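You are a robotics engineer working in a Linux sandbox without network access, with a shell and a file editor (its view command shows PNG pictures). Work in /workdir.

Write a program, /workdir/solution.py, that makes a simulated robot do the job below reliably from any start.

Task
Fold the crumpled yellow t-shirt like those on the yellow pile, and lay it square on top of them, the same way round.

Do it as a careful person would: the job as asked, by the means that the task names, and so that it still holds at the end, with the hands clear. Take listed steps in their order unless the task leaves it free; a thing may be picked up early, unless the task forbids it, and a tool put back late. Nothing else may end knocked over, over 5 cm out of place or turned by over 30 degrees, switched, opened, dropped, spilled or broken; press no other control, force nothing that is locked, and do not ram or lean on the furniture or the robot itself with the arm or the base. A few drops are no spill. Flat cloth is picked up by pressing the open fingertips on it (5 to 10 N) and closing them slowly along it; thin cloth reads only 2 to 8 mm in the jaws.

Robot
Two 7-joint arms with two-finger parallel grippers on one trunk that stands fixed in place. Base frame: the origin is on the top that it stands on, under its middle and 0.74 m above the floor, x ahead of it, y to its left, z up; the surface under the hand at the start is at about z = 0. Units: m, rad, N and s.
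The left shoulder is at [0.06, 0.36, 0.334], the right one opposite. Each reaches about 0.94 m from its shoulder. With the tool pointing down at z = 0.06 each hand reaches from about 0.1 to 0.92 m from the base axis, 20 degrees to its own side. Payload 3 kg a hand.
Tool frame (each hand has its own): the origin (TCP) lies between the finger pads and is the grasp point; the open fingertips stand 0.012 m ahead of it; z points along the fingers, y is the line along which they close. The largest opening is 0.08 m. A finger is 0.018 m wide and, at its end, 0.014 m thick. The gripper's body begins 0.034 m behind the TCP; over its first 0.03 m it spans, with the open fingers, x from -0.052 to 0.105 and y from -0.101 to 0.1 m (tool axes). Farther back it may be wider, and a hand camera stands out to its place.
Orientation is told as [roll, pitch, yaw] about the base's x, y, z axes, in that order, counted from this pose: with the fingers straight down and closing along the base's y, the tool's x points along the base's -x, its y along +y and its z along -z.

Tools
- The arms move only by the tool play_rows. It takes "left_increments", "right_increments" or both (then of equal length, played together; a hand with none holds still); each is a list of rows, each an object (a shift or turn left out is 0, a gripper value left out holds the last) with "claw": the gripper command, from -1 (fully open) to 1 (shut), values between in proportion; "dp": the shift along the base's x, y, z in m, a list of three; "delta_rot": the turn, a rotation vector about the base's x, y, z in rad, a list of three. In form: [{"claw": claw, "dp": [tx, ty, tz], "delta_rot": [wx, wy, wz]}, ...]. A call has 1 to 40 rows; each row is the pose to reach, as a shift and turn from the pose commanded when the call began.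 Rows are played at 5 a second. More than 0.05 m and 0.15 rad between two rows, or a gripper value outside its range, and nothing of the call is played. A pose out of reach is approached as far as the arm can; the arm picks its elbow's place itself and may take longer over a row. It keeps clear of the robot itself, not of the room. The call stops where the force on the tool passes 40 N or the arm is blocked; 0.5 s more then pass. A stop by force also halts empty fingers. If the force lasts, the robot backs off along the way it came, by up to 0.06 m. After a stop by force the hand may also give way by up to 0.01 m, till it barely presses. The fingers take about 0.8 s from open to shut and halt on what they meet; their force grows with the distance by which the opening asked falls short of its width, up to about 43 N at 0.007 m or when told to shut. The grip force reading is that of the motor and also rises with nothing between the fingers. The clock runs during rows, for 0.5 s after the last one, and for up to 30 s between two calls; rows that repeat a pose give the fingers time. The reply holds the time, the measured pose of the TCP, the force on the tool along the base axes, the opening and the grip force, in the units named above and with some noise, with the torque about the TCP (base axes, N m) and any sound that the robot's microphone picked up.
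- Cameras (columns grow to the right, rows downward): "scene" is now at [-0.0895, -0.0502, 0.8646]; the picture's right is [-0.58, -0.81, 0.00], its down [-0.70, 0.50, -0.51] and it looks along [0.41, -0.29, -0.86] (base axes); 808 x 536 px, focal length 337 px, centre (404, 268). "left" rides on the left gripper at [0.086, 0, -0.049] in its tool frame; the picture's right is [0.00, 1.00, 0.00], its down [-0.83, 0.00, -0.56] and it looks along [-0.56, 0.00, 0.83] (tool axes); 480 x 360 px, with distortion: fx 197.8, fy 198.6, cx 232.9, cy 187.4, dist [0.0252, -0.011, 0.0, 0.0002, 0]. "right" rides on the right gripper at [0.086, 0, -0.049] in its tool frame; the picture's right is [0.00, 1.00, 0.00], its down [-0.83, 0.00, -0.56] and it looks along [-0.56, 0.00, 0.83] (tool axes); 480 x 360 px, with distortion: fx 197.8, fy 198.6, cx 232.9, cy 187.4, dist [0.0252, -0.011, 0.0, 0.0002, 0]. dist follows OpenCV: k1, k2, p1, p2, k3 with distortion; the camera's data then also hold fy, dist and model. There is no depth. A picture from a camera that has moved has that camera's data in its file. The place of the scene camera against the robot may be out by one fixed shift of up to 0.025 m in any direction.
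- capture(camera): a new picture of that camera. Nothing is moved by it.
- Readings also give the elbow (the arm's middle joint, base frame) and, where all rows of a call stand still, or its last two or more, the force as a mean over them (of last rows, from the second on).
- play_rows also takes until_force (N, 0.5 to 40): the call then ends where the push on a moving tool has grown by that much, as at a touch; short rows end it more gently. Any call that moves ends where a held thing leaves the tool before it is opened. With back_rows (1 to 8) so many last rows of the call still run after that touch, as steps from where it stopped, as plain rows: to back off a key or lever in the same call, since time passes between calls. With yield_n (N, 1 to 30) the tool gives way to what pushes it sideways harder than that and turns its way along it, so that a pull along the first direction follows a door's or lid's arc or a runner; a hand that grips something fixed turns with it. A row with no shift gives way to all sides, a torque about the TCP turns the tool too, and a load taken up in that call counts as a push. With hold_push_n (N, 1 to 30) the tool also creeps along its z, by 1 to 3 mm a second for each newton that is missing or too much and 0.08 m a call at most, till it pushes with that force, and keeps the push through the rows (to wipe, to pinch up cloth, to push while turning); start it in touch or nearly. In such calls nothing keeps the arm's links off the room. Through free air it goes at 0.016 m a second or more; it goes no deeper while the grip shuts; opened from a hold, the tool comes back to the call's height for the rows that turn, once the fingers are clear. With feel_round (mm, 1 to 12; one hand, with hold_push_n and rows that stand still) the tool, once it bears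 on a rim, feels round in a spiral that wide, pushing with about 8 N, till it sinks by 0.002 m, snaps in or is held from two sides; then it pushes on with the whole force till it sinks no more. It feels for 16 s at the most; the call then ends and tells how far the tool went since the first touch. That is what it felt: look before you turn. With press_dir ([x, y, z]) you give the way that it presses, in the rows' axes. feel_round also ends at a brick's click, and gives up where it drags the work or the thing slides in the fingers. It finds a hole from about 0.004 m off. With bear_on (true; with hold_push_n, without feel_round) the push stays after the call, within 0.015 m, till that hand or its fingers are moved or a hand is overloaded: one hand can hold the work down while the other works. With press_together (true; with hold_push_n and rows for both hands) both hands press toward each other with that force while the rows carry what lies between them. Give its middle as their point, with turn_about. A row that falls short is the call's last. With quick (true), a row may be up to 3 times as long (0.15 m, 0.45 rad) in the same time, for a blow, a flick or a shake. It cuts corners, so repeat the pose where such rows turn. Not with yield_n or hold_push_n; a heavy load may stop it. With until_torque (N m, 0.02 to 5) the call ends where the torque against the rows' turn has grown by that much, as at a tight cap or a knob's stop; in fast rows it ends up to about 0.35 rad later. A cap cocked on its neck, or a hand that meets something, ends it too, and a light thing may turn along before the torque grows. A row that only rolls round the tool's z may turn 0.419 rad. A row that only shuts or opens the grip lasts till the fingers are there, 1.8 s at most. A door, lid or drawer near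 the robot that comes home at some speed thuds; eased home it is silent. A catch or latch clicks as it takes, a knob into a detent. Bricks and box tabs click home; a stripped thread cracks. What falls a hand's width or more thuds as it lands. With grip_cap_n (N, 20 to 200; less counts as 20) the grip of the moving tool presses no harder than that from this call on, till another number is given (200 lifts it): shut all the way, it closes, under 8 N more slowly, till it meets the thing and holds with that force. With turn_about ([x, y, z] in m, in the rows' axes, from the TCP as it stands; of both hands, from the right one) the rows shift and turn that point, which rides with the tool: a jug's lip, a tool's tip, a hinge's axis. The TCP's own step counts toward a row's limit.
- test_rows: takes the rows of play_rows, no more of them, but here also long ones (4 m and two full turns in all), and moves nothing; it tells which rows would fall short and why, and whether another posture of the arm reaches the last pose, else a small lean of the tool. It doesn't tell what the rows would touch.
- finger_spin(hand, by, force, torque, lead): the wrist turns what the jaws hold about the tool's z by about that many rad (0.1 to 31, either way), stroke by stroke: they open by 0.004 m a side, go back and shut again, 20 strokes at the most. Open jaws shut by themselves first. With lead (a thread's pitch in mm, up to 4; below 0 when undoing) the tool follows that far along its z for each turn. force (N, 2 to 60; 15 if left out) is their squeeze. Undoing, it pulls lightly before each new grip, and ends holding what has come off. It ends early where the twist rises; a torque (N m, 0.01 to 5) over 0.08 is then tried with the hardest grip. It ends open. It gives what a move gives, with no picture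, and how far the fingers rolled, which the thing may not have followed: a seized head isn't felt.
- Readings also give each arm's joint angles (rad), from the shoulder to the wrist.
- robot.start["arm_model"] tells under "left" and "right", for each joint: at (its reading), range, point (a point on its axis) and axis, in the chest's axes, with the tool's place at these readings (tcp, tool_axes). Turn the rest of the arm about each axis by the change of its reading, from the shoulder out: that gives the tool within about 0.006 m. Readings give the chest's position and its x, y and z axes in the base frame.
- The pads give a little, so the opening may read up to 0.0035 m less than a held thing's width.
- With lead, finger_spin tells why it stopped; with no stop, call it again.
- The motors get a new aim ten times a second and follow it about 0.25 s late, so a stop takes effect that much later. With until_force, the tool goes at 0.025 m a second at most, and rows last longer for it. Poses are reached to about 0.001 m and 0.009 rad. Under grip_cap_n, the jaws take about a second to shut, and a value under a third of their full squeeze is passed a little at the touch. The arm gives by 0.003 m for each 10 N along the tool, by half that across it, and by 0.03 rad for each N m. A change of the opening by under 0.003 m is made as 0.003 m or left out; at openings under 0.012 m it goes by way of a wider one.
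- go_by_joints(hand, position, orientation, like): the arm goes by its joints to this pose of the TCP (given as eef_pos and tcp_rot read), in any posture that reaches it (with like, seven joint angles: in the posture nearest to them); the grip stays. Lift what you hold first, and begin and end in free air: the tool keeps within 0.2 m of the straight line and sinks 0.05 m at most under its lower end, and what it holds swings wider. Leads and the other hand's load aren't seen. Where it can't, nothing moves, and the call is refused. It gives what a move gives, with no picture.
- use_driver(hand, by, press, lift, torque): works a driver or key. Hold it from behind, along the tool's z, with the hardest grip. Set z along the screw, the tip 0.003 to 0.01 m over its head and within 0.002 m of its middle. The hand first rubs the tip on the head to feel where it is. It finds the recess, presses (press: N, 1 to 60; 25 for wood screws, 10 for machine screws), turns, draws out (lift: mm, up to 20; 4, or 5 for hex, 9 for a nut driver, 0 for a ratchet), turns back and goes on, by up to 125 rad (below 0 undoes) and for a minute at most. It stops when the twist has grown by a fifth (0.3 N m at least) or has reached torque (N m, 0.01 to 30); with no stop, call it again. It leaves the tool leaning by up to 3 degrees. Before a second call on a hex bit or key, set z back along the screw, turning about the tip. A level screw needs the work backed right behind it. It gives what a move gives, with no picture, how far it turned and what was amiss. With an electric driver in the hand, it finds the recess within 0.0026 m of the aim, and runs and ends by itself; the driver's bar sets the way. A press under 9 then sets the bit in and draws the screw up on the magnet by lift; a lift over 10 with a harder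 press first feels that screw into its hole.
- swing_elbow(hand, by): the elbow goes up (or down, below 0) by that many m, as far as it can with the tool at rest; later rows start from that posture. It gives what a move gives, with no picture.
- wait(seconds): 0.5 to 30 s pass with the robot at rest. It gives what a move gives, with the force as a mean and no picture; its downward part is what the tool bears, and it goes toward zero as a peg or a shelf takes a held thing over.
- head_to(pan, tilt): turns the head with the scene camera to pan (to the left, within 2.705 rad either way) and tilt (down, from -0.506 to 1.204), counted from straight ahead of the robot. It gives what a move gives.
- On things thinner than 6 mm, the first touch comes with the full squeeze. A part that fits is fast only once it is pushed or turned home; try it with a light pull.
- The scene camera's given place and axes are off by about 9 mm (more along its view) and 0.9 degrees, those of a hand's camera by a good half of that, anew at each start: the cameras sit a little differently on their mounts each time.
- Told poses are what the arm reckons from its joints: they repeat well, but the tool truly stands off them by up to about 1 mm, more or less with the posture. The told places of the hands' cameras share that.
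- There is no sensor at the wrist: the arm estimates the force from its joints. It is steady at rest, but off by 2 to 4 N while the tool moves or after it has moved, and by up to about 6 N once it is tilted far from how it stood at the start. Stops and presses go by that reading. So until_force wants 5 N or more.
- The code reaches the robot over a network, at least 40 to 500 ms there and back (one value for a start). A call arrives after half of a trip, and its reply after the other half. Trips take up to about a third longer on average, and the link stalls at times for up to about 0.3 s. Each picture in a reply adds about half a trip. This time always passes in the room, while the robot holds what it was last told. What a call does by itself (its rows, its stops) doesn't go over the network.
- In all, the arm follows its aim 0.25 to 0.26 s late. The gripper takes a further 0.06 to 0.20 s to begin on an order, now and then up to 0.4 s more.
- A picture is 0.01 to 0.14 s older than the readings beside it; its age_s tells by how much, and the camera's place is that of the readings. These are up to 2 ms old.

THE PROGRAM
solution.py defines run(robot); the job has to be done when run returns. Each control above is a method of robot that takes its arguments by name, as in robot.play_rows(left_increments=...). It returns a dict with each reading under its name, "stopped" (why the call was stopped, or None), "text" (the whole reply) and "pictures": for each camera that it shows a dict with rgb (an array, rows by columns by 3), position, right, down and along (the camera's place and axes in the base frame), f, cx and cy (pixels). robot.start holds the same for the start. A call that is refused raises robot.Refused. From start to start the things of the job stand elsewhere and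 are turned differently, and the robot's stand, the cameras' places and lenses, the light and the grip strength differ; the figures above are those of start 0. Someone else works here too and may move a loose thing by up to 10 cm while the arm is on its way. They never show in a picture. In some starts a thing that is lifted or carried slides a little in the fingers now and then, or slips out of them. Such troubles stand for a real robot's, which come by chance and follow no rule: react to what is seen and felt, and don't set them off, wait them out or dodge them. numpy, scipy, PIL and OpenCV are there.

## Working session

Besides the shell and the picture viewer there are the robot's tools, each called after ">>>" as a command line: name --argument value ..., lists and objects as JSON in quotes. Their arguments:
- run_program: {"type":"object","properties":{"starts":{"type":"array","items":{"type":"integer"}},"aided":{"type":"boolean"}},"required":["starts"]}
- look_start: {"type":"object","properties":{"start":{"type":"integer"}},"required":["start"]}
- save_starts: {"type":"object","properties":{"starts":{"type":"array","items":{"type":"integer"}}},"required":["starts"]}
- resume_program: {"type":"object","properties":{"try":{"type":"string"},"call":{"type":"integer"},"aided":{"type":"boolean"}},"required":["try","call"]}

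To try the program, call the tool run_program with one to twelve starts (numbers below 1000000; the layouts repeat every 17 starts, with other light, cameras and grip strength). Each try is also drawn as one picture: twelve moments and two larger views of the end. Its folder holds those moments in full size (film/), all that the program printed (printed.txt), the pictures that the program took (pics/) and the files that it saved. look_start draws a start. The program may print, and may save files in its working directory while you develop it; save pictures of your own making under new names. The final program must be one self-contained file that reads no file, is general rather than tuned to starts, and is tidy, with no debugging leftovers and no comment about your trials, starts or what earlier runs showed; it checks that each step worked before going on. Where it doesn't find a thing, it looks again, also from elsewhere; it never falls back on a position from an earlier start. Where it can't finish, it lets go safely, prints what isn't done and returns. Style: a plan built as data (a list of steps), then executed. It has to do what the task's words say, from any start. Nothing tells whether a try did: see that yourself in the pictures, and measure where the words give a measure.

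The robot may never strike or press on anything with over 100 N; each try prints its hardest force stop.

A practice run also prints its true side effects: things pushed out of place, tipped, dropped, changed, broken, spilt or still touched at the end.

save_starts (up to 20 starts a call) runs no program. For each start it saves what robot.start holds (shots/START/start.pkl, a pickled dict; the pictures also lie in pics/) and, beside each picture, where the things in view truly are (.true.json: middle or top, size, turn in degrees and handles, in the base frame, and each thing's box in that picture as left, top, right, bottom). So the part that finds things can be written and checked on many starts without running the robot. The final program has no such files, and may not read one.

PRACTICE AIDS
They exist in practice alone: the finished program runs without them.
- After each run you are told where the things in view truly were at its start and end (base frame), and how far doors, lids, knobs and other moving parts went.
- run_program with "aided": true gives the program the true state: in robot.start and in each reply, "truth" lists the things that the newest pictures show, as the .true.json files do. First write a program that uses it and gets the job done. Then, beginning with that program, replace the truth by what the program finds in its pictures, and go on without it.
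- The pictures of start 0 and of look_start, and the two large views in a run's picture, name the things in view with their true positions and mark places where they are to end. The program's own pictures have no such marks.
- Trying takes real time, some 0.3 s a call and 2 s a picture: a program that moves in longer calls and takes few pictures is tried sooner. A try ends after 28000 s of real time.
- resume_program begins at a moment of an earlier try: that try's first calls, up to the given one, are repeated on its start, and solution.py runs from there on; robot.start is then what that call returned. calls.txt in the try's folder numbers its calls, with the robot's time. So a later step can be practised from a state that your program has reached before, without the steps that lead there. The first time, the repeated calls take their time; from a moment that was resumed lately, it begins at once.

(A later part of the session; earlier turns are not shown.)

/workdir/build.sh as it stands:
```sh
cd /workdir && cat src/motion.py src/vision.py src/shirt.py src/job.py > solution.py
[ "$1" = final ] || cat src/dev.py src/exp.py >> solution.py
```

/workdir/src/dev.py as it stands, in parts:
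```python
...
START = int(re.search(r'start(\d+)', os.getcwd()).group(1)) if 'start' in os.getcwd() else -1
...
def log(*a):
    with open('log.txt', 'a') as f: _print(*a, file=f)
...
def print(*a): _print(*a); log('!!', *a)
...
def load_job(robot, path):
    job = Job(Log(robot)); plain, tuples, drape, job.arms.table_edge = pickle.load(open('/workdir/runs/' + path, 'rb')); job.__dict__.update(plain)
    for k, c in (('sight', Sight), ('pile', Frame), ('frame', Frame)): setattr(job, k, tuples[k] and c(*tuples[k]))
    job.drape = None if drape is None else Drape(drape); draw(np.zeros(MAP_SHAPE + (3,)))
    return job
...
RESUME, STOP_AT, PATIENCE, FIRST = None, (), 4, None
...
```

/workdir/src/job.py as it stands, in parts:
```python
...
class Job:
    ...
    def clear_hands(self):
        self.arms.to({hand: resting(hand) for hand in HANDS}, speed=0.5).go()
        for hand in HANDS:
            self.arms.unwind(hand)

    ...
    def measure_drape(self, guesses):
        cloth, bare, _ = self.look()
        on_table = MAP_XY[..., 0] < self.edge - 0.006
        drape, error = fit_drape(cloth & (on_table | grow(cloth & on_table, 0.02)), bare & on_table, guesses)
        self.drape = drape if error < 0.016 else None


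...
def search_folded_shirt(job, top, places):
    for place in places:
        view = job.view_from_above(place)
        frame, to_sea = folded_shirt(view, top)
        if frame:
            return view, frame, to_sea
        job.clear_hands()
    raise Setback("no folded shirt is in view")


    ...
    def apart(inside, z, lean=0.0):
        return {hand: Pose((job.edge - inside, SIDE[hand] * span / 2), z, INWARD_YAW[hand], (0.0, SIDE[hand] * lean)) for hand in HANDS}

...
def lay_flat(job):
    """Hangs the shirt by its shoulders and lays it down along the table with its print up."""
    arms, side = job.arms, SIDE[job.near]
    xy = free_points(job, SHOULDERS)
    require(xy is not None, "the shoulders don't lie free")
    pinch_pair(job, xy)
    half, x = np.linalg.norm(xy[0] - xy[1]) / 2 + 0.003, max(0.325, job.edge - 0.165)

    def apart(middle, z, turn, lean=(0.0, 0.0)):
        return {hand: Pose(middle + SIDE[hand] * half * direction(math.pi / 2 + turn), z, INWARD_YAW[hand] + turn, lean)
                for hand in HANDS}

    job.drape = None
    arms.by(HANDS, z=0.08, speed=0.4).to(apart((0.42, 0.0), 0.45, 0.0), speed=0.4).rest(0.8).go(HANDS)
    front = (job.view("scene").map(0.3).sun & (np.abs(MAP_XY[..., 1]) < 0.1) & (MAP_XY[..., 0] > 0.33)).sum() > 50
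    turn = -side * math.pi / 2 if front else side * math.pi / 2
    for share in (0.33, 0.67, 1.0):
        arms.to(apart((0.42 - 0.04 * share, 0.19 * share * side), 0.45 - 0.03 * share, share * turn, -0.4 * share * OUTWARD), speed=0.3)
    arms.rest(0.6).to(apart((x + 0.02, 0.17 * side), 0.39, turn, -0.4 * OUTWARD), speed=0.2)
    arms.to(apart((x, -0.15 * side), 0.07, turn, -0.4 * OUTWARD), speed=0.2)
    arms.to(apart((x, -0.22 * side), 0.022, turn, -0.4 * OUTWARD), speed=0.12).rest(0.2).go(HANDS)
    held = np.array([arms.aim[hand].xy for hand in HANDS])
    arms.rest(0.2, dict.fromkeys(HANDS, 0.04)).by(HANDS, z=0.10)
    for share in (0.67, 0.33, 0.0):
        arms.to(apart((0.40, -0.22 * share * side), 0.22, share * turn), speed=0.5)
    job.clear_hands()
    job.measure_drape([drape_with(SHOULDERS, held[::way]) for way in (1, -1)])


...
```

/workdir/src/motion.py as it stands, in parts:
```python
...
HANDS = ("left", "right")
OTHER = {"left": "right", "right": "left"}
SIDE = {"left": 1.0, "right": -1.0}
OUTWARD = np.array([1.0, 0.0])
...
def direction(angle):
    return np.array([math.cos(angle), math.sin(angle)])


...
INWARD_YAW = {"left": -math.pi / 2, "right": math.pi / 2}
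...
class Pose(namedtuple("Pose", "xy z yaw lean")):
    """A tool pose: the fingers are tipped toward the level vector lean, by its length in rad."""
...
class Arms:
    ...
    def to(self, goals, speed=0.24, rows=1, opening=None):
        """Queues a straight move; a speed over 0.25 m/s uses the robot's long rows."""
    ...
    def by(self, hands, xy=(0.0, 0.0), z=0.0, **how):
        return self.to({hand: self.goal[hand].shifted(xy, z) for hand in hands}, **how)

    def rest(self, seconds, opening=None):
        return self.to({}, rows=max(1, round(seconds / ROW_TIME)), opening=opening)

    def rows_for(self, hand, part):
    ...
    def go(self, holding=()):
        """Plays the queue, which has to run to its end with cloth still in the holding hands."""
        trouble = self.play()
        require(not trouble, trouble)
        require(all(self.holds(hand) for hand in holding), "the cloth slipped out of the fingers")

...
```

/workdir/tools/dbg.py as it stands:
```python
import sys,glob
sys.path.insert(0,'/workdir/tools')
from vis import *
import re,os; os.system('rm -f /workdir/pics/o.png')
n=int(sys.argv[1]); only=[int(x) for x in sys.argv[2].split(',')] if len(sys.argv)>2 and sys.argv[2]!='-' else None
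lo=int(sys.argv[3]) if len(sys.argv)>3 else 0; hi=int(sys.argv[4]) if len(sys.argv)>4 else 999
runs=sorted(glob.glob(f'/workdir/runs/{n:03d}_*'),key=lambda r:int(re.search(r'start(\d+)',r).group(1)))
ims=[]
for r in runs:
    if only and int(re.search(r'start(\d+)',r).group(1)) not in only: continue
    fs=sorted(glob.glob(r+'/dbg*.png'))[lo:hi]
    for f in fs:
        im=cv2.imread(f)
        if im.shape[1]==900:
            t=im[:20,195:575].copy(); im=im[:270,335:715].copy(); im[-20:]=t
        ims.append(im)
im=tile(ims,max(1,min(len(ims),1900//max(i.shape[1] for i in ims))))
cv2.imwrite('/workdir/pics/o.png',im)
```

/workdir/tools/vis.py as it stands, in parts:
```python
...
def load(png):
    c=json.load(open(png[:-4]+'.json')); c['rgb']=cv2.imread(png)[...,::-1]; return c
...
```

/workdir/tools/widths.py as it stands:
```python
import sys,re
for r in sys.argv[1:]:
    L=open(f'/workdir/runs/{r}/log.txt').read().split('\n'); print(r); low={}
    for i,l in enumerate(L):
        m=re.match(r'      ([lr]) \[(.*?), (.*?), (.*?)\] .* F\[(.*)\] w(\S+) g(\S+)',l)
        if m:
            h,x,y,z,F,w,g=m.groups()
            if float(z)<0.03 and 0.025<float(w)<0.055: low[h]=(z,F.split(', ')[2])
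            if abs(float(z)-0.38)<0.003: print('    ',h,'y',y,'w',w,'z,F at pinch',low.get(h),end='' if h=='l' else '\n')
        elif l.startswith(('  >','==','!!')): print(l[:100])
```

```bash
cd /workdir; head -70 runs/038_start25/log.txt | cut -c1-330
```

```text
!! Couldn't jump: jump
== lay_flat after call 0 clock 0
#1 play_rows  real 2 clock 277.5 
      l [0.4551, 0.0015, 0.0993] [-0.005, -0.005, -2.302] F[-0.4, 0.8, 1.1] w0.0398 g0.0
        ql [0.534, 0.361, 0.192, 2.276, -0.126, 0.52, -1.478]
      r [0.2755, -0.2001, 0.1003] [0.079, 0.293, 0.848] F[1.5, -1.0, -0.2] w0.04 g0.2
        qr [0.274, -0.145, 0.389, 2.932, 0.126, 0.649, -0.297]
      ['stops so far: 1, the hardest at 40 N']
#2 capture scene real 3 clock None 
#3 play_rows  real 9 clock 280.2 
      l [0.4563, 0.0006, 0.0145] [-0.009, -0.005, -2.304] F[-0.4, 1.5, 9.0] w0.04 g0.8
        ql [0.571, 0.579, 0.14, 2.218, -0.204, 0.363, -1.424]
      r [0.276, -0.1991, 0.0153] [0.003, 0.216, 0.839] F[0.0, -3.5, 23.9] w0.0398 g0.0
        qr [0.361, 0.246, 0.166, 2.911, -0.485, 0.22, 0.173]
      ['stops so far: 1, the hardest at 40 N']
#4 play_rows  real 23 clock 282.8 stopped in row 2 (right hand): the force on the tool passed its limit at 40 N (the readings are from after the stop); the commanded pose is now the measured one
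      l [0.4561, 0.0002, 0.0151] [-0.004, -0.004, -2.307] F[0.7, 0.5, 2.6] w0.0038 g10.0
        ql [0.572, 0.576, 0.14, 2.222, -0.209, 0.36, -1.422]
      r [0.2762, -0.1999, 0.0157] [0.001, 0.216, 0.839] F[0.5, -0.4, 7.2] w0.0034 g10.5
        qr [0.361, 0.243, 0.164, 2.911, -0.485, 0.223, 0.173]
      ['stops so far: 2, the hardest at 40 N', 'stopped in row 2 (right hand): the force on the tool passed its limit at 40 N (the readings are from after the stop); the commanded pose is now the measured one']
#5 play_rows  real 62 clock 289.1 
      l [0.4562, 0.0002, 0.015] [-0.005, -0.004, -2.306] F[1.1, 1.0, 3.4] w0.0032 g29.9
        ql [0.571, 0.578, 0.14, 2.22, -0.209, 0.361, -1.421]
      r [0.2761, -0.1997, 0.0156] [0.003, 0.218, 0.839] F[-0.6, 0.1, 5.2] w0.0036 g8.4
        qr [0.358, 0.244, 0.169, 2.909, -0.48, 0.225, 0.168]
      ['stops so far: 2, the hardest at 40 N']
#6 play_rows  real 82 clock 292.3 
      l [0.4196, 0.1378, 0.4488] [-0.002, 0.002, -1.574] F[1.0, -0.2, -0.3] w0.0032 g30.2
        ql [0.36, -0.44, 0.161, 2.213, 0.068, 1.365, -1.084]
      r [0.42, -0.1374, 0.4496] [0.002, 0.004, 1.567] F[0.4, -0.3, -0.8] w0.0034 g8.8
        qr [0.309, -0.442, 0.202, 2.208, 0.086, 1.37, -1.093]
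      ['stops so far: 2, the hardest at 40 N']
#7 capture scene real 84 clock None 
#8 play_rows  real 113 clock 298.3 
      l [0.2485, 0.1912, 0.4212] [-0.096, 0.733, -0.143] F[2.3, 2.1, 0.7] w0.0031 g30.0
        ql [1.016, -0.625, -0.459, 2.395, 0.206, 1.899, 0.616]
      r [0.5164, 0.1546, 0.421] [0.052, -0.359, 2.99] F[0.0, -1.5, -0.8] w0.0034 g8.2
        qr [0.642, 0.885, 0.363, 0.497, 0.007, 2.021, -2.086]
      ['stops so far: 2, the hardest at 40 N']
!! Couldn't lay it flat: the left hand fell short
#9 play_rows  real 117 clock 299.3 
      l [0.2489, 0.1913, 0.4338] [-0.096, 0.731, -0.141] F[1.1, 2.3, 0.6] w0.0031 g29.7
        ql [1.014, -0.627, -0.452, 2.367, 0.215, 1.927, 0.628]
      r [0.5154, 0.1535, 0.4236] [0.054, -0.359, 2.988] F[-0.5, -0.1, -1.6] w0.0034 g7.8
        qr [0.642, 0.881, 0.363, 0.496, 0.007, 2.026, -2.084]
      ['stops so far: 2, the hardest at 40 N']
#10 play_rows  real 122 clock 300.3 
      l [0.248, 0.1911, 0.4201] [-0.096, 0.733, -0.141] F[1.7, 2.7, 2.3] w0.0031 g29.8
        ql [1.011, -0.625, -0.456, 2.4, 0.208, 1.895, 0.616]
      r [0.5151, 0.1537, 0.4201] [0.056, -0.359, 2.988] F[-1.5, -0.2, 0.5] w0.0034 g8.0
        qr [0.618, 0.84, 0.386, 0.588, 0.002, 1.981, -2.082]
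      ['stops so far: 2, the hardest at 40 N']
#11 play_rows  real 145 clock 304.9 
      l [0.4035, 0.1351, 0.4202] [0.004, 0.002, -1.569] F[-0.9, 0.5, 0.6] w0.0031 g30.0
        ql [1.337, -0.595, -0.613, 2.306, -0.34, 1.354, -0.684]
      r [0.4041, -0.135, 0.4201] [0.0, 0.004, 1.574] F[1.1, 0.7, -1.8] w0.0034 g8.2
        qr [0.168, -0.499, 0.346, 2.311, 0.164, 1.309, -1.143]
      ['stops so far: 2, the hardest at 40 N']
#12 play_rows  real 154 clock 306.7 
      l [0.3833, 0.1354, 0.2504] [0.002, 0.0, -1.571] F[0.1, -0.1, 1.7] w0.0031 g29.7
        ql [1.344, -0.468, -0.75, 2.658, -0.414, 0.881, -0.649]
      r [0.3834, -0.1348, 0.2507] [0.0, 0.005, 1.574] F[0.9, 0.3, 0.6] w0.0034 g8.0
        qr [0.197, -0.38, 0.422, 2.665, 0.201, 0.838, -1.119]
      ['stops so far: 2, the hardest at 40 N']
#13 play_rows  real 168 clock 309.2 
      l [0.2638, 0.1353, 0.0505] [-0.126, 0.0, -1.569] F[0.5, 1.3, 2.1] w0.0031 g30.3
        ql [1.698, 0.171, -0.705, 2.883, 0.84, 0.291, -1.398]
      r [0.2632, -0.1349, 0.0501] [0.131, 0.0, 1.573] F[1.2, -0.1, 0.9] w0.0034 g8.3
        qr [0.279, 0.127, 0.525, 2.936, 0.161, 0.187, -0.927]
```

View /workdir/runs/038_start25/film.png

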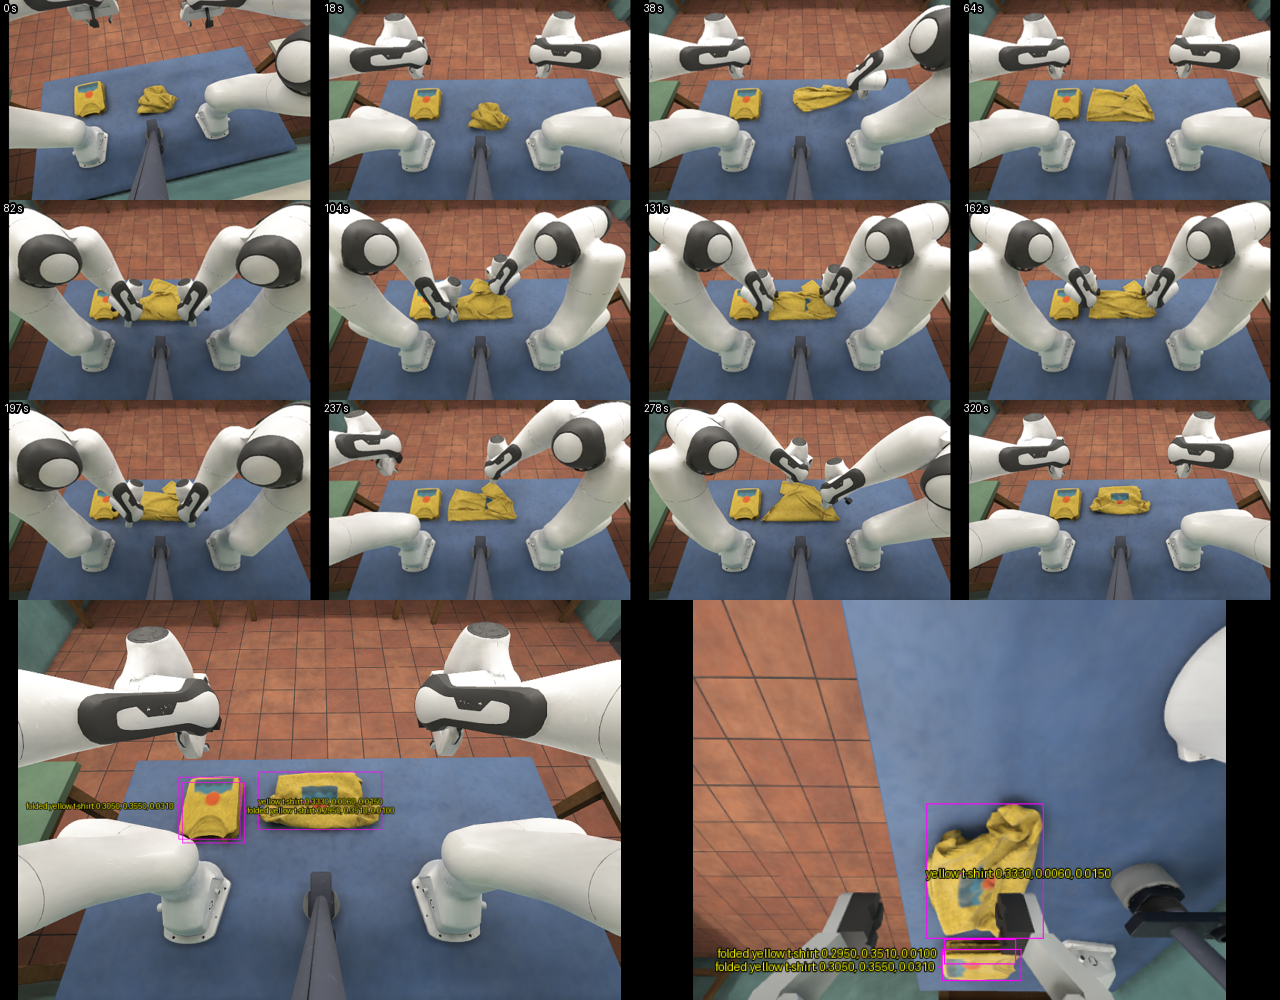

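```bash
cd /workdir && ls runs/038_start25/pics | tail -4; python - <<'EOF'
import cv2,glob
f=sorted(glob.glob('/workdir/runs/038_start25/pics/*scene.png'))[-1]
im=cv2.imread(f)[60:400,200:610]; cv2.imwrite('/workdir/pics/o.png',cv2.resize(im,None,fx=2,fy=2))
EOF
```

```text
142_scene.json
142_scene.png
147_scene.json
147_scene.png
```

View /workdir/pics/o.png

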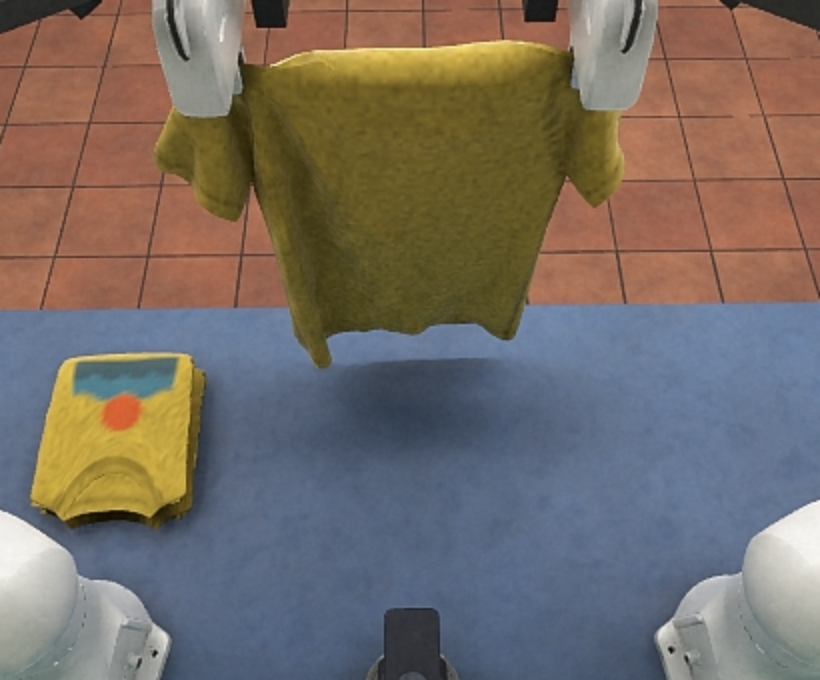

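```bash
cd /workdir && python - <<'EOF'
j=open('src/job.py').read()
a=j.index("    for share in (0.33, 0.67, 1.0):\n        arms.to(apart((0.42 - 0.04"); b=j.index("    held = np.array([arms.aim")
j=j[:a]+'''    trailing = np.array([0.0, 0.45 * side])
    for share in (0.33, 0.67, 1.0):
        arms.to(apart((0.42 - 0.05 * share, 0.12 * share * side), 0.45 - 0.02 * share, share * turn, share * trailing), speed=0.3)
    arms.to(apart((x + 0.02, 0.18 * side), 0.42, turn, trailing)).rest(0.6)
    arms.to(apart((x, -0.15 * side), 0.09, turn, trailing), speed=0.24)
    arms.to(apart((x, -0.22 * side), 0.024, turn, 0.6 * trailing), speed=0.12).rest(0.2).go(HANDS)
'''+j[b:]
open('src/job.py','w').write(j)
EOF
sh build.sh
```

```text
(no output)
```

>>> resume_program --try "037_start25" --call 110

```text
start 25: the program ran to its end; ended at 318 s after 19 calls; force stops 1, the hardest at 40 N; side effects: none; picture: runs/039_start25/film.png
truly, at the start (base frame, m): yellow t-shirt middle [0.208, -0.048, 0.026], its own corners (two of the hem, then the upper outer ends) [[0.193, -0.036, 0.001], [0.206, -0.102, 0.001], [0.214, -0.143, 0.005], [0.17, 0.043, 0.001]], the middle of its top edge [0.169, -0.157, 0.001], 24% lying open; folded yellow t-shirt middle [0.305, 0.355, 0.031], turned 91.0 degrees
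truly, at the end (base frame, m): yellow t-shirt middle [0.32, 0.001, 0.013], its own corners (two of the hem, then the upper outer ends) [[0.382, -0.123, 0.001], [0.393, 0.139, 0.002], [0.287, 0.176, 0.001], [0.227, -0.19, 0.001]], the middle of its top edge [0.298, 0.011, 0.021], 48% lying open; folded yellow t-shirt middle [0.305, 0.355, 0.031], turned 91.0 degrees; folded yellow t-shirt middle [0.295, 0.351, 0.01], turned 89.0 degrees
Couldn't jump: jump
Couldn't lay it flat: stopped in row 20 (left hand): the arm was blocked (arm near the other arm); the commanded pose is now the measured one
undone ['lay it flat', 'fold in the first side', 'fold in the second side', 'check the side folds', 'give the hands room along the strip', 'fold the hem up to the shoulders', 'check the folded shirt', "slide it to the table's edge", 'bring the pile within reach of both hands', 'lay the shirt on the pile', 'smooth the collar', 'check the pile']
```

```bash
cd /workdir; grep -A6 "^#8 " runs/039_start25/log.txt | cut -c1-330; cat tools/kin.py | head -70
```

```text
#8 play_rows  real 101 clock 297.9 stopped in row 20 (left hand): the arm was blocked (arm near the other arm); the commanded pose is now the measured one
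      l [0.2234, 0.1632, 0.4224] [0.473, 0.365, 0.082] F[0.7, 2.2, 0.2] w0.0032 g6.8
        ql [0.126, -0.688, 0.585, 2.334, 0.159, 1.974, 0.506]
      r [0.4996, 0.1631, 0.4223] [-0.45, -0.005, 3.138] F[0.6, -0.5, 0.2] w0.0032 g11.2
        qr [2.812, -0.859, -1.571, 1.66, -0.728, 1.079, -1.866]
      ['stops so far: 3, the hardest at 40 N', 'stopped in row 20 (left hand): the arm was blocked (arm near the other arm); the commanded pose is now the measured one']
!! Couldn't lay it flat: stopped in row 20 (left hand): the arm was blocked (arm near the other arm); the commanded pose is now the measured one
import pickle, numpy as np
from scipy.spatial.transform import Rotation as R
AM=pickle.load(open('/workdir/shots/0/start.pkl','rb'))['arm_model']
def fk(h,q):
    m=AM[h]; P=np.array(m['point']+[m['tcp']]); A=np.array(m['axis'])
    for i in range(7):
        r=R.from_rotvec(A[i]/np.linalg.norm(A[i])*(q[i]-m['at'][i])); P[i+1:]=P[i]+r.apply(P[i+1:]-P[i]); 
        if i<6: A[i+1:]=r.apply(A[i+1:])
    return P+[0,0,.334]
if __name__=='__main__':
    np.set_printoptions(precision=3,suppress=True)
    print(fk('left',[2.738, 1.052, -1.587, 3.03, 1.489, 1.066, -1.838]))
    print(fk('right',[0.305, -0.735, -0.113, 2.869, -0.087, 1.007, -1.304]))
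```

```bash
cd /workdir && python - <<'EOF'
j=open('src/job.py').read()
a=j.index("    arms.by(HANDS, z=0.08, speed=0.4).to(apart((0.42, 0.0)"); b=j.index("    held = np.array([arms.aim")
j=j[:a]+'''    turn, trailing = -side * math.pi / 2, np.array([0.0, 0.3 * side])
    arms.by(HANDS, z=0.08, speed=0.4).to(apart((0.40, 0.0), 0.44, turn / 2), speed=0.4).rest(0.4).go(HANDS)
    arms.to(apart((0.38, 0.09 * side), 0.44, 0.75 * turn), speed=0.3).to(apart((x + 0.02, 0.18 * side), 0.42, turn), speed=0.3).rest(0.6)
    arms.to(apart((x, -0.15 * side), 0.09, turn, trailing))
    arms.to(apart((x, -0.22 * side), 0.024, turn, trailing), speed=0.12).rest(0.2).go(HANDS)
'''+j[b:]
j=j.replace("Hangs the shirt by its shoulders and lays it down along the table with its print up.","Hangs the shirt by its shoulders and lays it down along the table.")
j=j.replace("for share in (0.67, 0.33, 0.0):\n        arms.to(apart((0.40, -0.22 * share * side), 0.22, share * turn), speed=0.5)","arms.to(apart((0.40, -0.1 * side), 0.22, turn / 2), speed=0.5)")
open('src/job.py','w').write(j)
EOF
sh build.sh
```

```text
(no output)
```

>>> resume_program --try "037_start25" --call 110

```text
start 25: the program ran to its end; ended at 324 s after 17 calls; force stops 1, the hardest at 40 N; side effects: none; picture: runs/040_start25/film.png
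truly, at the start (base frame, m): yellow t-shirt middle [0.208, -0.048, 0.026], its own corners (two of the hem, then the upper outer ends) [[0.193, -0.036, 0.001], [0.206, -0.102, 0.001], [0.214, -0.143, 0.005], [0.17, 0.043, 0.001]], the middle of its top edge [0.169, -0.157, 0.001], 24% lying open; folded yellow t-shirt middle [0.305, 0.355, 0.031], turned 91.0 degrees
truly, at the end (base frame, m): yellow t-shirt middle [0.326, 0.006, 0.012], its own corners (two of the hem, then the upper outer ends) [[0.379, -0.138, 0.002], [0.377, 0.15, 0.002], [0.264, 0.171, 0.001], [0.303, -0.186, 0.019]], the middle of its top edge [0.3, 0.01, 0.006], 50% lying open; folded yellow t-shirt middle [0.305, 0.355, 0.031], turned 91.0 degrees; folded yellow t-shirt middle [0.295, 0.351, 0.01], turned 89.0 degrees
Couldn't jump: jump
Couldn't lay it flat: the left hand fell short
undone ['lay it flat', 'fold in the first side', 'fold in the second side', 'check the side folds', 'give the hands room along the strip', 'fold the hem up to the shoulders', 'check the folded shirt', "slide it to the table's edge", 'bring the pile within reach of both hands', 'lay the shirt on the pile', 'smooth the collar', 'check the pile']
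```

```bash
cd /workdir; grep -A12 "^#6 " runs/040_start25/log.txt | cut -c1-330
```

```text
#6 play_rows  real 67 clock 291.9 
      l [0.4976, 0.0976, 0.4395] [0.0, 0.002, -2.356] F[0.1, 0.0, 0.1] w0.0032 g30.5
        ql [0.344, -0.168, 0.182, 1.981, 0.03, 1.325, -1.84]
      r [0.3024, -0.0973, 0.4387] [0.138, 0.136, 0.796] F[0.4, 0.2, -0.6] w0.0036 g8.7
        qr [0.316, -0.586, 0.337, 2.302, 0.291, 1.567, -0.227]
      ['stops so far: 2, the hardest at 40 N']
#7 play_rows  real 90 clock 297.5 
      l [0.4826, -0.0586, 0.1808] [-0.216, 0.0, 3.14] F[-0.7, 1.7, 0.9] w0.0032 g30.2
        ql [1.192, 0.431, -0.407, 1.902, 0.021, 0.995, -2.349]
      r [0.2063, -0.0582, 0.1813] [0.222, 0.246, 0.032] F[1.1, 0.4, -0.9] w0.0034 g8.6
        qr [0.428, -0.449, 0.661, 2.887, 0.915, 0.782, 0.325]
      ['stops so far: 2, the hardest at 40 N']
!! Couldn't lay it flat: the left hand fell short
```

```bash
cd /workdir && tail -12 runs/040_start25/calls.txt | cut -c1-300; ls runs/040_start25; grep -h "short" runs/*/log.txt | cut -c1-300 | sort | uniq -c | sort -rn | head
```

```text
116 291.9 s play_rows
117 297.5 s play_rows
118 298.9 s play_rows
119 302.9 s play_rows
120 307.1 s play_rows
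121 309.0 s play_rows
122 311.4 s play_rows
123 313.1 s play_rows
124 315.3 s play_rows
125 317.5 s play_rows
126 323.1 s go_by_joints
127 324.4 s wait
calls.txt
dbg01.png
film
film.png
job_000_lay_flat.pkl
job_016_retire.pkl
job_016_return_pile.pkl
log.txt
mounts.pkl
pics
printed.txt
solution.py
      7 !! Couldn't clear the hands: the left hand fell short
      6 why the left hand fell short
      4 !! Couldn't put the pile back in its place: the left hand fell short
      3 !! Couldn't make room beside the pile: the left hand fell short
      2 !! Couldn't lay it flat: the left hand fell short
      1 {'stopped': None, 'text': "left hand would fall short: row 18, 19 (row 18: the arm would meet the robot's body; short by 0.003 m and 0.0 rad; no clear posture reaches the last pose from here; it does with the tool turned by [0.0, 0.192, -0.175] rad about the base axes)", 'left hand would fall short'
      1 PY 0.555 right 0.6 0.6 0 right hand would fall short: row 2, 3, 4, 5, 6, 7, 8, 9, 10, 11, 12, 13, 14, 15, 16, 17, 18, 19 (row 2: the arm would meet the robot's body; short by 0.02 m and 0.0 rad; no clear posture reaches the last pose from here)
      1 PY 0.555 right 0.4 0.8 0.4 right hand would fall short: row 7, 8, 9, 10, 11, 12, 13, 14, 15, 16, 17, 18, 19 (row 7: the arm would meet the robot's body; short by 0.003 m and 0.0 rad; no clear posture reaches the last pose from here)
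      1 PY 0.555 right 0.4 0.8 -0.4 right hand would fall short: row 2, 3, 4, 5, 6, 7, 8, 9, 10, 11, 12, 13, 14, 15, 16, 17, 18, 19 (row 2: the arm would meet the other arm; short by 0.022 m and 0.0 rad; no clear posture reaches the last pose from here)
      1 PY 0.555 right 0.3 0.8 0 right hand would fall short: row 2, 3, 4, 5, 6, 7, 8, 9, 10, 11, 12, 13, 14, 15, 16, 17, 18, 19 (row 2: the arm would meet the robot's body; short by 0.004 m and 0.0 rad; no clear posture reaches the last pose from here)
```

```bash
cd /workdir && cat >> src/dev.py <<'EOF'
def probe(job, label):
    arms = job.arms; part, arms.queue = arms.queue[:40], []; arms.goal = dict(arms.aim)
    rows = {h + '_increments': r for h in HANDS for r in [arms.rows_for(h, part)] if r}
    try: t = job.robot._r.test_rows(**rows)['text']
    except Exception as e: t = 'REFUSED ' + str(e)
    log('PROBE', label, len(part), t.replace('\n', ' | ')[:420]); return t
EOF
cat > src/exp.py <<'EOF'
def run(robot):
    job = load_job(robot, '037_start25/job_110_fold_first_side.pkl'); arms = job.arms; side = 1
    for x, half, deg, nl, flip in [(0.34,0.138,90,0,0),(0.34,0.138,90,0.4,0),(0.34,0.138,90,0.7,0),(0.36,0.138,90,0,0),(0.36,0.138,90,0.4,0),(0.34,0.138,90,0,1),(0.34,0.138,90,0.4,1),(0.325,0.138,90,0.4,1),(0.325,0.138,90,0.6,0),(0.325,0.118,90,0.6,0),(0.31,0.118,90,0.6,0),(0.31,0.118,90,0.6,1)]:
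      for tr in (0.0, 0.3):
        turn = -math.radians(deg); trailing = np.array([0, tr])
        def apart(middle, z, turn, lean=np.zeros(2), k=1):
            return {hand: Pose(middle + SIDE[hand] * half * direction(math.pi / 2 + turn), z, INWARD_YAW[hand] + turn + (math.pi * flip if hand == 'right' else 0), lean - k * OUTWARD * (nl if hand == 'right' else 0.5 * nl)) for hand in HANDS}
        arms.to(apart((0.40, 0.0), 0.44, turn / 2, k=0), speed=0.7)
        arms.to(apart((0.38, 0.09 * side), 0.44, 0.75 * turn, k=0.5), speed=0.7).to(apart((x + 0.02, 0.18 * side), 0.42, turn, k=0.5), speed=0.7)
        n0 = len(arms.queue)
        arms.to(apart((x, -0.15 * side), 0.09, turn, trailing), speed=0.25)
        arms.to(apart((x, -0.22 * side), 0.024, turn, trailing), speed=0.25)
        probe(job, f'{x} {half} {deg} lean {nl} flip {flip} tr {tr} n0 {n0}')
EOF
sh build.sh
```

```text
(no output)
```

>>> resume_program --try "037_start25" --call 110

```text
start 25: the program ran to its end; ended at 284 s after 24 calls; force stops 0; side effects: none; picture: runs/041_start25/film.png
truly, at the start (base frame, m): yellow t-shirt middle [0.208, -0.048, 0.026], its own corners (two of the hem, then the upper outer ends) [[0.193, -0.036, 0.001], [0.206, -0.102, 0.001], [0.214, -0.143, 0.005], [0.17, 0.043, 0.001]], the middle of its top edge [0.169, -0.157, 0.001], 24% lying open; folded yellow t-shirt middle [0.305, 0.355, 0.031], turned 91.0 degrees
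truly, at the end (base frame, m): yellow t-shirt middle [0.295, 0.001, 0.006], its own corners (two of the hem, then the upper outer ends) [[0.375, 0.032, 0.009], [0.209, 0.229, 0.02], [0.493, 0.115, 0.008], [0.204, -0.243, 0.016]], the middle of its top edge [0.404, -0.129, 0.002], 68% lying open; folded yellow t-shirt middle [0.305, 0.355, 0.031], turned 91.0 degrees; folded yellow t-shirt middle [0.295, 0.351, 0.01], turned 89.0 degrees
```

```bash
cd /workdir && grep PROBE runs/041_start25/log.txt | cut -c1-330
```

```text
PROBE 0.34 0.138 90 lean 0 flip 0 tr 0.0 n0 7 21 left hand would fall short: row 17, 18, 19, 20, 21 (row 17: joint 1 at its end (1 is at the shoulder); short by 0.007 m and 0.0 rad; another posture of the arm reaches the last pose)
PROBE 0.34 0.138 90 lean 0 flip 0 tr 0.3 n0 7 21 every row is in reach
PROBE 0.34 0.138 90 lean 0.4 flip 0 tr 0.0 n0 7 19 left hand would fall short: row 16, 17, 18, 19 (row 16: joint 1 at its end (1 is at the shoulder); short by 0.048 m and 0.017 rad; another posture of the arm reaches the last pose)
PROBE 0.34 0.138 90 lean 0.4 flip 0 tr 0.3 n0 7 20 left hand would fall short: row 14, 15, 16, 17, 18, 19, 20 (row 14: joint 1 at its end (1 is at the shoulder); short by 0.005 m and 0.0 rad; no clear posture reaches the last pose from here; it does with the tool turned by [-0.192, -0.175, -0.017] rad about the base axes)
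PROBE 0.34 0.138 90 lean 0.7 flip 0 tr 0.0 n0 7 19 left hand would fall short: row 16, 17, 18, 19 (row 16: joint 1 at its end (1 is at the shoulder); short by 0.048 m and 0.017 rad; another posture of the arm reaches the last pose)
PROBE 0.34 0.138 90 lean 0.7 flip 0 tr 0.3 n0 7 19 left hand would fall short: row 14, 15, 16, 17, 18, 19 (row 14: joint 1 at its end (1 is at the shoulder); short by 0.019 m and 0.017 rad; no clear posture reaches the last pose from here; it does with the tool turned by [-0.367, -0.367, 0.017] rad about the base axes)
PROBE 0.36 0.138 90 lean 0 flip 0 tr 0.0 n0 7 20 left hand would fall short: row 16, 17, 18, 19, 20 (row 16: joint 1 at its end (1 is at the shoulder); short by 0.01 m and 0.0 rad; another posture of the arm reaches the last pose)
PROBE 0.36 0.138 90 lean 0 flip 0 tr 0.3 n0 7 21 every row is in reach
PROBE 0.36 0.138 90 lean 0.4 flip 0 tr 0.0 n0 7 19 left hand would fall short: row 16, 17, 18, 19 (row 16: joint 1 at its end (1 is at the shoulder); short by 0.047 m and 0.017 rad; another posture of the arm reaches the last pose)
PROBE 0.36 0.138 90 lean 0.4 flip 0 tr 0.3 n0 7 19 left hand would fall short: row 14, 15, 16, 17, 18, 19 (row 14: joint 1 at its end (1 is at the shoulder); short by 0.025 m and 0.017 rad; no clear posture reaches the last pose from here; it does with the tool turned by [-0.367, -0.367, -0.035] rad about the base axes)
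PROBE 0.34 0.138 90 lean 0 flip 1 tr 0.0 n0 12 26 left hand would fall short: row 22, 23, 24, 25, 26 (row 22: joint 1 at its end (1 is at the shoulder); short by 0.007 m and 0.0 rad; another posture of the arm reaches the last pose)
PROBE 0.34 0.138 90 lean 0 flip 1 tr 0.3 n0 12 26 every row is in reach
PROBE 0.34 0.138 90 lean 0.4 flip 1 tr 0.0 n0 12 24 left hand would fall short: row 21, 22, 23, 24 (row 21: joint 1 at its end (1 is at the shoulder); short by 0.048 m and 0.017 rad; another posture of the arm reaches the last pose)
PROBE 0.34 0.138 90 lean 0.4 flip 1 tr 0.3 n0 12 25 left hand would fall short: row 19, 20, 21, 22, 23, 24, 25 (row 19: joint 1 at its end (1 is at the shoulder); short by 0.005 m and 0.0 rad; no clear posture reaches the last pose from here; it does with the tool turned by [-0.192, -0.175, -0.017] rad about the base axes)
PROBE 0.325 0.138 90 lean 0.4 flip 1 tr 0.0 n0 12 24 left hand would fall short: row 21, 22, 23, 24 (row 21: joint 1 at its end (1 is at the shoulder); short by 0.042 m and 0.017 rad; another posture of the arm reaches the last pose)
PROBE 0.325 0.138 90 lean 0.4 flip 1 tr 0.3 n0 12 25 left hand would fall short: row 19, 20, 21, 22, 23, 24, 25 (row 19: joint 1 at its end (1 is at the shoulder); short by 0.009 m and 0.0 rad; no clear posture reaches the last pose from here; it does with the tool turned by [-0.192, -0.175, -0.017] rad about the base axes)
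PROBE 0.325 0.138 90 lean 0.6 flip 0 tr 0.0 n0 7 19 left hand would fall short: row 16, 17, 18, 19 (row 16: joint 1 at its end (1 is at the shoulder); short by 0.037 m and 0.017 rad; another posture of the arm reaches the last pose)
PROBE 0.325 0.138 90 lean 0.6 flip 0 tr 0.3 n0 7 19 left hand would fall short: row 14, 15, 16, 17, 18, 19 (row 14: joint 1 at its end (1 is at the shoulder); short by 0.021 m and 0.017 rad; no clear posture reaches the last pose from here; it does with the tool turned by [-0.367, -0.367, 0.0] rad about the base axes)
PROBE 0.325 0.118 90 lean 0.6 flip 0 tr 0.0 n0 7 19 left hand would fall short: row 16, 17, 18, 19 (row 16: joint 1 at its end (1 is at the shoulder); short by 0.032 m and 0.017 rad; another posture of the arm reaches the last pose)
PROBE 0.325 0.118 90 lean 0.6 flip 0 tr 0.3 n0 7 19 left hand would fall short: row 15, 16, 17, 18, 19 (row 15: joint 1 at its end (1 is at the shoulder); short by 0.048 m and 0.035 rad; no clear posture reaches the last pose from here; it does with the tool turned by [-0.192, -0.192, 0.0] rad about the base axes)
PROBE 0.31 0.118 90 lean 0.6 flip 0 tr 0.0 n0 7 19 left hand would fall short: row 16, 17, 18, 19 (row 16: joint 1 at its end (1 is at the shoulder); short by 0.025 m and 0.017 rad; another posture of the arm reaches the last pose)
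PROBE 0.31 0.118 90 lean 0.6 flip 0 tr 0.3 n0 7 19 left hand would fall short: row 14, 15, 16, 17, 18, 19 (row 14: joint 1 at its end (1 is at the shoulder); short by 0.005 m and 0.0 rad; no clear posture reaches the last pose from here; it does with the tool turned by [-0.192, -0.192, 0.0] rad about the base axes)
PROBE 0.31 0.118 90 lean 0.6 flip 1 tr 0.0 n0 12 24 left hand would fall short: row 21, 22, 23, 24 (row 21: joint 1 at its end (1 is at the shoulder); short by 0.025 m and 0.017 rad; another posture of the arm reaches the last pose)
PROBE 0.31 0.118 90 lean 0.6 flip 1 tr 0.3 n0 12 24 left hand would fall short: row 19, 20, 21, 22, 23, 24 (row 19: joint 1 at its end (1 is at the shoulder); short by 0.005 m and 0.0 rad; no clear posture reaches the last pose from here; it does with the tool turned by [-0.192, -0.192, 0.0] rad about the base axes)
```

```bash
cd /workdir && python - <<'EOF'
import pickle,numpy as np
AM=pickle.load(open('/workdir/shots/0/start.pkl','rb'))['arm_model']
for h in AM:
    print(h); 
    for k,v in AM[h].items(): print(' ',k,np.round(v,3).tolist())
EOF
grep -h "^        ql" runs/037_start2*/log.txt | awk '{print $2}' | tr -d '[,' | sort -n | sed -n '1p;$p'
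```

```text
left
  at [0.552, 0.518, 0.04, 1.489, -0.022, 1.135, 0.597]
  range [[-2.862, 2.862], [-1.728, 1.728], [-2.862, 2.862], [0.105, 3.037], [-2.862, 2.862], [-0.576, 3.124], [-3.648, 2.077]]
  point [[0.06, 0.36, 0.0], [0.06, 0.36, 0.0], [0.193, 0.278, 0.274], [0.252, 0.238, 0.234], [0.57, 0.024, 0.146], [0.57, 0.024, 0.146], [0.643, -0.025, 0.039]]
  axis [[0.0, 0.0, -1.0], [0.525, 0.851, 0.0], [-0.422, 0.26, -0.869], [0.554, 0.832, -0.02], [-0.75, 0.509, 0.422], [0.561, 0.828, -0.0], [0.0, 0.0, 1.0]]
-1.815
1.084Traceback (most recent call last):
  File "<stdin>", line 5, in <module>
    return _wrapfunc(a, 'round', decimals=decimals, out=out)
    return _wrapit(obj, method, *args, **kwds)
    result = getattr(arr, method)(*args, **kwds)
numpy._core._exceptions._UFuncOutputCastingError: Cannot cast ufunc 'multiply' output from dtype('float64') to dtype('bool') with casting rule 'same_kind'
```

```bash
cd /workdir && cat > src/exp.py <<'EOF'
def run(robot):
    job = load_job(robot, '037_start25/job_110_fold_first_side.pkl'); arms = job.arms; side = 1
    for fl, nl in [((0,0),(0,.3)),((-.4,-.3),(0,.3)),((-.4,-.3),(0,0)),((-.4,0),(0,.3)),((-.5,-.4),(0,.15)),((-.3,-.5),(0,.15)),((0,-.4),(0,.15))]:
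      for x, half, deg in [(0.34,0.138,90),(0.32,0.118,90),(0.30,0.10,90),(0.33,0.138,80)]:
        turn = -math.radians(deg)
        def apart(middle, z, turn, k=1):
            return {hand: Pose(middle + SIDE[hand] * half * direction(math.pi / 2 + turn), z, INWARD_YAW[hand] + turn, k * np.array(nl if hand == 'right' else fl)) for hand in HANDS}
        arms.to(apart((0.40, 0.0), 0.44, turn / 2, k=0.3), speed=0.7)
        arms.to(apart((0.38, 0.09 * side), 0.44, 0.75 * turn, k=0.6), speed=0.7).to(apart((x + 0.02, 0.18 * side), 0.42, turn), speed=0.7)
        n0 = len(arms.queue)
        arms.to(apart((x, -0.15 * side), 0.09, turn), speed=0.25)
        arms.to(apart((x, -0.22 * side), 0.024, turn), speed=0.25)
        probe(job, f'{x} {half} {deg} far {fl} near {nl} n0 {n0}')
EOF
sh build.sh
```

```text
(no output)
```

>>> resume_program --try "037_start25" --call 110

```text
start 25: the program ran to its end; ended at 285 s after 28 calls; force stops 0; side effects: none; picture: runs/042_start25/film.png
truly, at the start (base frame, m): yellow t-shirt middle [0.208, -0.048, 0.026], its own corners (two of the hem, then the upper outer ends) [[0.193, -0.036, 0.001], [0.206, -0.102, 0.001], [0.214, -0.143, 0.005], [0.17, 0.043, 0.001]], the middle of its top edge [0.169, -0.157, 0.001], 24% lying open; folded yellow t-shirt middle [0.305, 0.355, 0.031], turned 91.0 degrees
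truly, at the end (base frame, m): yellow t-shirt middle [0.295, 0.001, 0.006], its own corners (two of the hem, then the upper outer ends) [[0.375, 0.032, 0.009], [0.209, 0.229, 0.02], [0.493, 0.115, 0.008], [0.204, -0.243, 0.016]], the middle of its top edge [0.404, -0.129, 0.002], 68% lying open; folded yellow t-shirt middle [0.305, 0.355, 0.031], turned 91.0 degrees; folded yellow t-shirt middle [0.295, 0.351, 0.01], turned 89.0 degrees
```

```bash
cd /workdir && grep PROBE runs/042_start25/log.txt | sed 's/hand would fall short//; s/(1 is at the shoulder)//' | cut -c1-200
```

```text
PROBE 0.34 0.138 90 far (0, 0) near (0, 0.3) n0 7 21 left : row 19 (row 19: the arm would meet the other arm; short by 0.013 m and 0.0 rad; another posture of the arm reaches the last pose)
PROBE 0.32 0.118 90 far (0, 0) near (0, 0.3) n0 7 21 left : row 18, 19, 20, 21 (row 18: joint 1 at its end ; short by 0.015 m and 0.0 rad; another posture of the arm reaches the last pose)
PROBE 0.3 0.1 90 far (0, 0) near (0, 0.3) n0 7 21 left : row 18, 19, 20, 21 (row 18: joint 1 at its end ; short by 0.01 m and 0.0 rad; another posture of the arm reaches the last pose) | right hand wo
PROBE 0.33 0.138 80 far (0, 0) near (0, 0.3) n0 7 22 every row is in reach
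PROBE 0.34 0.138 90 far (-0.4, -0.3) near (0, 0.3) n0 7 21 every row is in reach
PROBE 0.32 0.118 90 far (-0.4, -0.3) near (0, 0.3) n0 7 21 every row is in reach
PROBE 0.3 0.1 90 far (-0.4, -0.3) near (0, 0.3) n0 7 21 left : row 20, 21 (row 20: joint 1, 2 at its end ; short by 0.037 m and 0.0 rad; another posture of the arm reaches the last pose)
PROBE 0.33 0.138 80 far (-0.4, -0.3) near (0, 0.3) n0 7 22 every row is in reach
PROBE 0.34 0.138 90 far (-0.4, -0.3) near (0, 0) n0 7 21 every row is in reach
PROBE 0.32 0.118 90 far (-0.4, -0.3) near (0, 0) n0 7 21 left : row 21 (row 21: the arm would meet the other arm; short by 0.029 m and 0.0 rad; another posture of the arm reaches the last pose)
PROBE 0.3 0.1 90 far (-0.4, -0.3) near (0, 0) n0 7 21 left : row 20, 21 (row 20: joint 1, 2 at its end ; short by 0.038 m and 0.0 rad; another posture of the arm reaches the last pose)
PROBE 0.33 0.138 80 far (-0.4, -0.3) near (0, 0) n0 7 21 every row is in reach
PROBE 0.34 0.138 90 far (-0.4, 0) near (0, 0.3) n0 7 21 every row is in reach
PROBE 0.32 0.118 90 far (-0.4, 0) near (0, 0.3) n0 7 21 every row is in reach
PROBE 0.3 0.1 90 far (-0.4, 0) near (0, 0.3) n0 7 21 left : row 19 (row 19: the arm would meet the other arm; short by 0.014 m and 0.0 rad; another posture of the arm reaches the last pose)
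PROBE 0.33 0.138 80 far (-0.4, 0) near (0, 0.3) n0 7 22 every row is in reach
PROBE 0.34 0.138 90 far (-0.5, -0.4) near (0, 0.15) n0 7 21 every row is in reach
PROBE 0.32 0.118 90 far (-0.5, -0.4) near (0, 0.15) n0 7 21 every row is in reach
PROBE 0.3 0.1 90 far (-0.5, -0.4) near (0, 0.15) n0 7 21 every row is in reach
PROBE 0.33 0.138 80 far (-0.5, -0.4) near (0, 0.15) n0 7 22 every row is in reach
PROBE 0.34 0.138 90 far (-0.3, -0.5) near (0, 0.15) n0 7 21 every row is in reach
PROBE 0.32 0.118 90 far (-0.3, -0.5) near (0, 0.15) n0 7 21 every row is in reach
PROBE 0.3 0.1 90 far (-0.3, -0.5) near (0, 0.15) n0 7 21 left : row 21 (row 21: joint 1, 2 at its end ; short by 0.043 m and 0.0 rad; another posture of the arm reaches the last pose)
PROBE 0.33 0.138 80 far (-0.3, -0.5) near (0, 0.15) n0 7 22 every row is in reach
PROBE 0.34 0.138 90 far (0, -0.4) near (0, 0.15) n0 7 21 every row is in reach
PROBE 0.32 0.118 90 far (0, -0.4) near (0, 0.15) n0 7 21 left : row 20, 21 (row 20: joint 1, 2 at its end ; short by 0.012 m and 0.0 rad; another posture of the arm reaches the last pose)
PROBE 0.3 0.1 90 far (0, -0.4) near (0, 0.15) n0 7 21 left : row 20, 21 (row 20: joint 1, 2 at its end ; short by 0.008 m and 0.0 rad; another posture of the arm reaches the last pose) | right hand wo
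PROBE 0.33 0.138 80 far (0, -0.4) near (0, 0.15) n0 7 22 every row is in reach
```

```bash
cd /workdir && python - <<'EOF'
j=open('src/job.py').read()
a=j.index("    def apart(middle, z, turn, lean"); b=j.index("    job.clear_hands()\n    job.measure_drape([drape_with")
j=j[:a]+'''    leans = {job.near: np.array([-0.5, -0.3 * side]), OTHER[job.near]: np.array([0.0, 0.15 * side])}

    def turned(share, x, y, z):
        turn = -1.5 * side * share
        return {hand: Pose((x, y * side) + SIDE[hand] * half * direction(math.pi / 2 + turn), z, INWARD_YAW[hand] + turn,
                           share * leans[hand]) for hand in HANDS}

    job.drape = None
    arms.by(HANDS, z=0.08, speed=0.4).to(turned(0.5, 0.42, 0.0, 0.44), speed=0.4).rest(0.4).go(HANDS)
    arms.to(turned(0.75, 0.39, 0.09, 0.44), speed=0.3).to(turned(1.0, x + 0.01, 0.18, 0.42), speed=0.3).rest(0.6)
    arms.to(turned(1.0, x, -0.15, 0.09)).to(turned(1.0, x, -0.22, 0.024), speed=0.12).rest(0.2).go(HANDS)
    held = np.array([arms.aim[hand].xy for hand in HANDS])
    arms.rest(0.2, dict.fromkeys(HANDS, 0.04)).by(HANDS, z=0.10).to(turned(0.5, 0.40, -0.1, 0.22), speed=0.5)
'''+j[b:]
j=j.replace("max(0.325, job.edge - 0.165)\n\n    leans","max(0.325, job.edge - 0.165)\n    leans")
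open('src/job.py','w').write(j)
EOF
cat > src/exp.py <<'EOF'
RESUME = {25:'037_start25/job_110_fold_first_side.pkl', 18:'037_start18/job_110_fold_first_side.pkl', 20:'037_start20/job_110_fold_first_side.pkl', 33:'037_start33/job_050_fold_first_side.pkl'}.get(START)
FIRST='lay_flat'; PATIENCE = 1; STOP_AT=('fold_second_side','open_out')
EOF
sh build.sh
```

```text
(no output)
```

>>> resume_program --try "037_start25" --call 110

```text
start 25: the program ran to its end; ended at 352 s after 28 calls; force stops 1, the hardest at 40 N; side effects: none; picture: runs/043_start25/film.png
truly, at the start (base frame, m): yellow t-shirt middle [0.208, -0.048, 0.026], its own corners (two of the hem, then the upper outer ends) [[0.193, -0.036, 0.001], [0.206, -0.102, 0.001], [0.214, -0.143, 0.005], [0.17, 0.043, 0.001]], the middle of its top edge [0.169, -0.157, 0.001], 24% lying open; folded yellow t-shirt middle [0.305, 0.355, 0.031], turned 91.0 degrees
truly, at the end (base frame, m): yellow t-shirt middle [0.309, -0.023, 0.004], its own corners (two of the hem, then the upper outer ends) [[0.241, 0.208, 0.008], [0.436, 0.199, 0.003], [0.519, -0.134, 0.0], [0.329, -0.131, 0.008]], the middle of its top edge [0.278, -0.225, 0.002], 76% lying open; folded yellow t-shirt middle [0.305, 0.355, 0.031], turned 91.0 degrees; folded yellow t-shirt middle [0.295, 0.351, 0.01], turned 89.0 degrees
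Couldn't jump: jump
```

```bash
cd /workdir; python tools/dbg.py 43; python tools/widths.py 043_start25
```

```text
043_start25
!! Couldn't jump: jump
== lay_flat after call 0 clock 0
  > e0.0081
== fold_first_side after call 7 clock 300.8
     l y 0.1915 w 0.004 z,F at pinch ('0.0157', '3.8')     r y -0.1923 w 0.0032 z,F at pinch ('0.0146', '3.4')
  > e0.0052
     l y 0.1915 w 0.0034 z,F at pinch ('0.0149', '8.8')     r y -0.1909 w 0.0036 z,F at pinch ('0.0144', '10.7')
  > e0.0050
  > [0.104 0.088] bow 0.002 oh 0.016
== fold_second_side after call 27 clock 351.6
```

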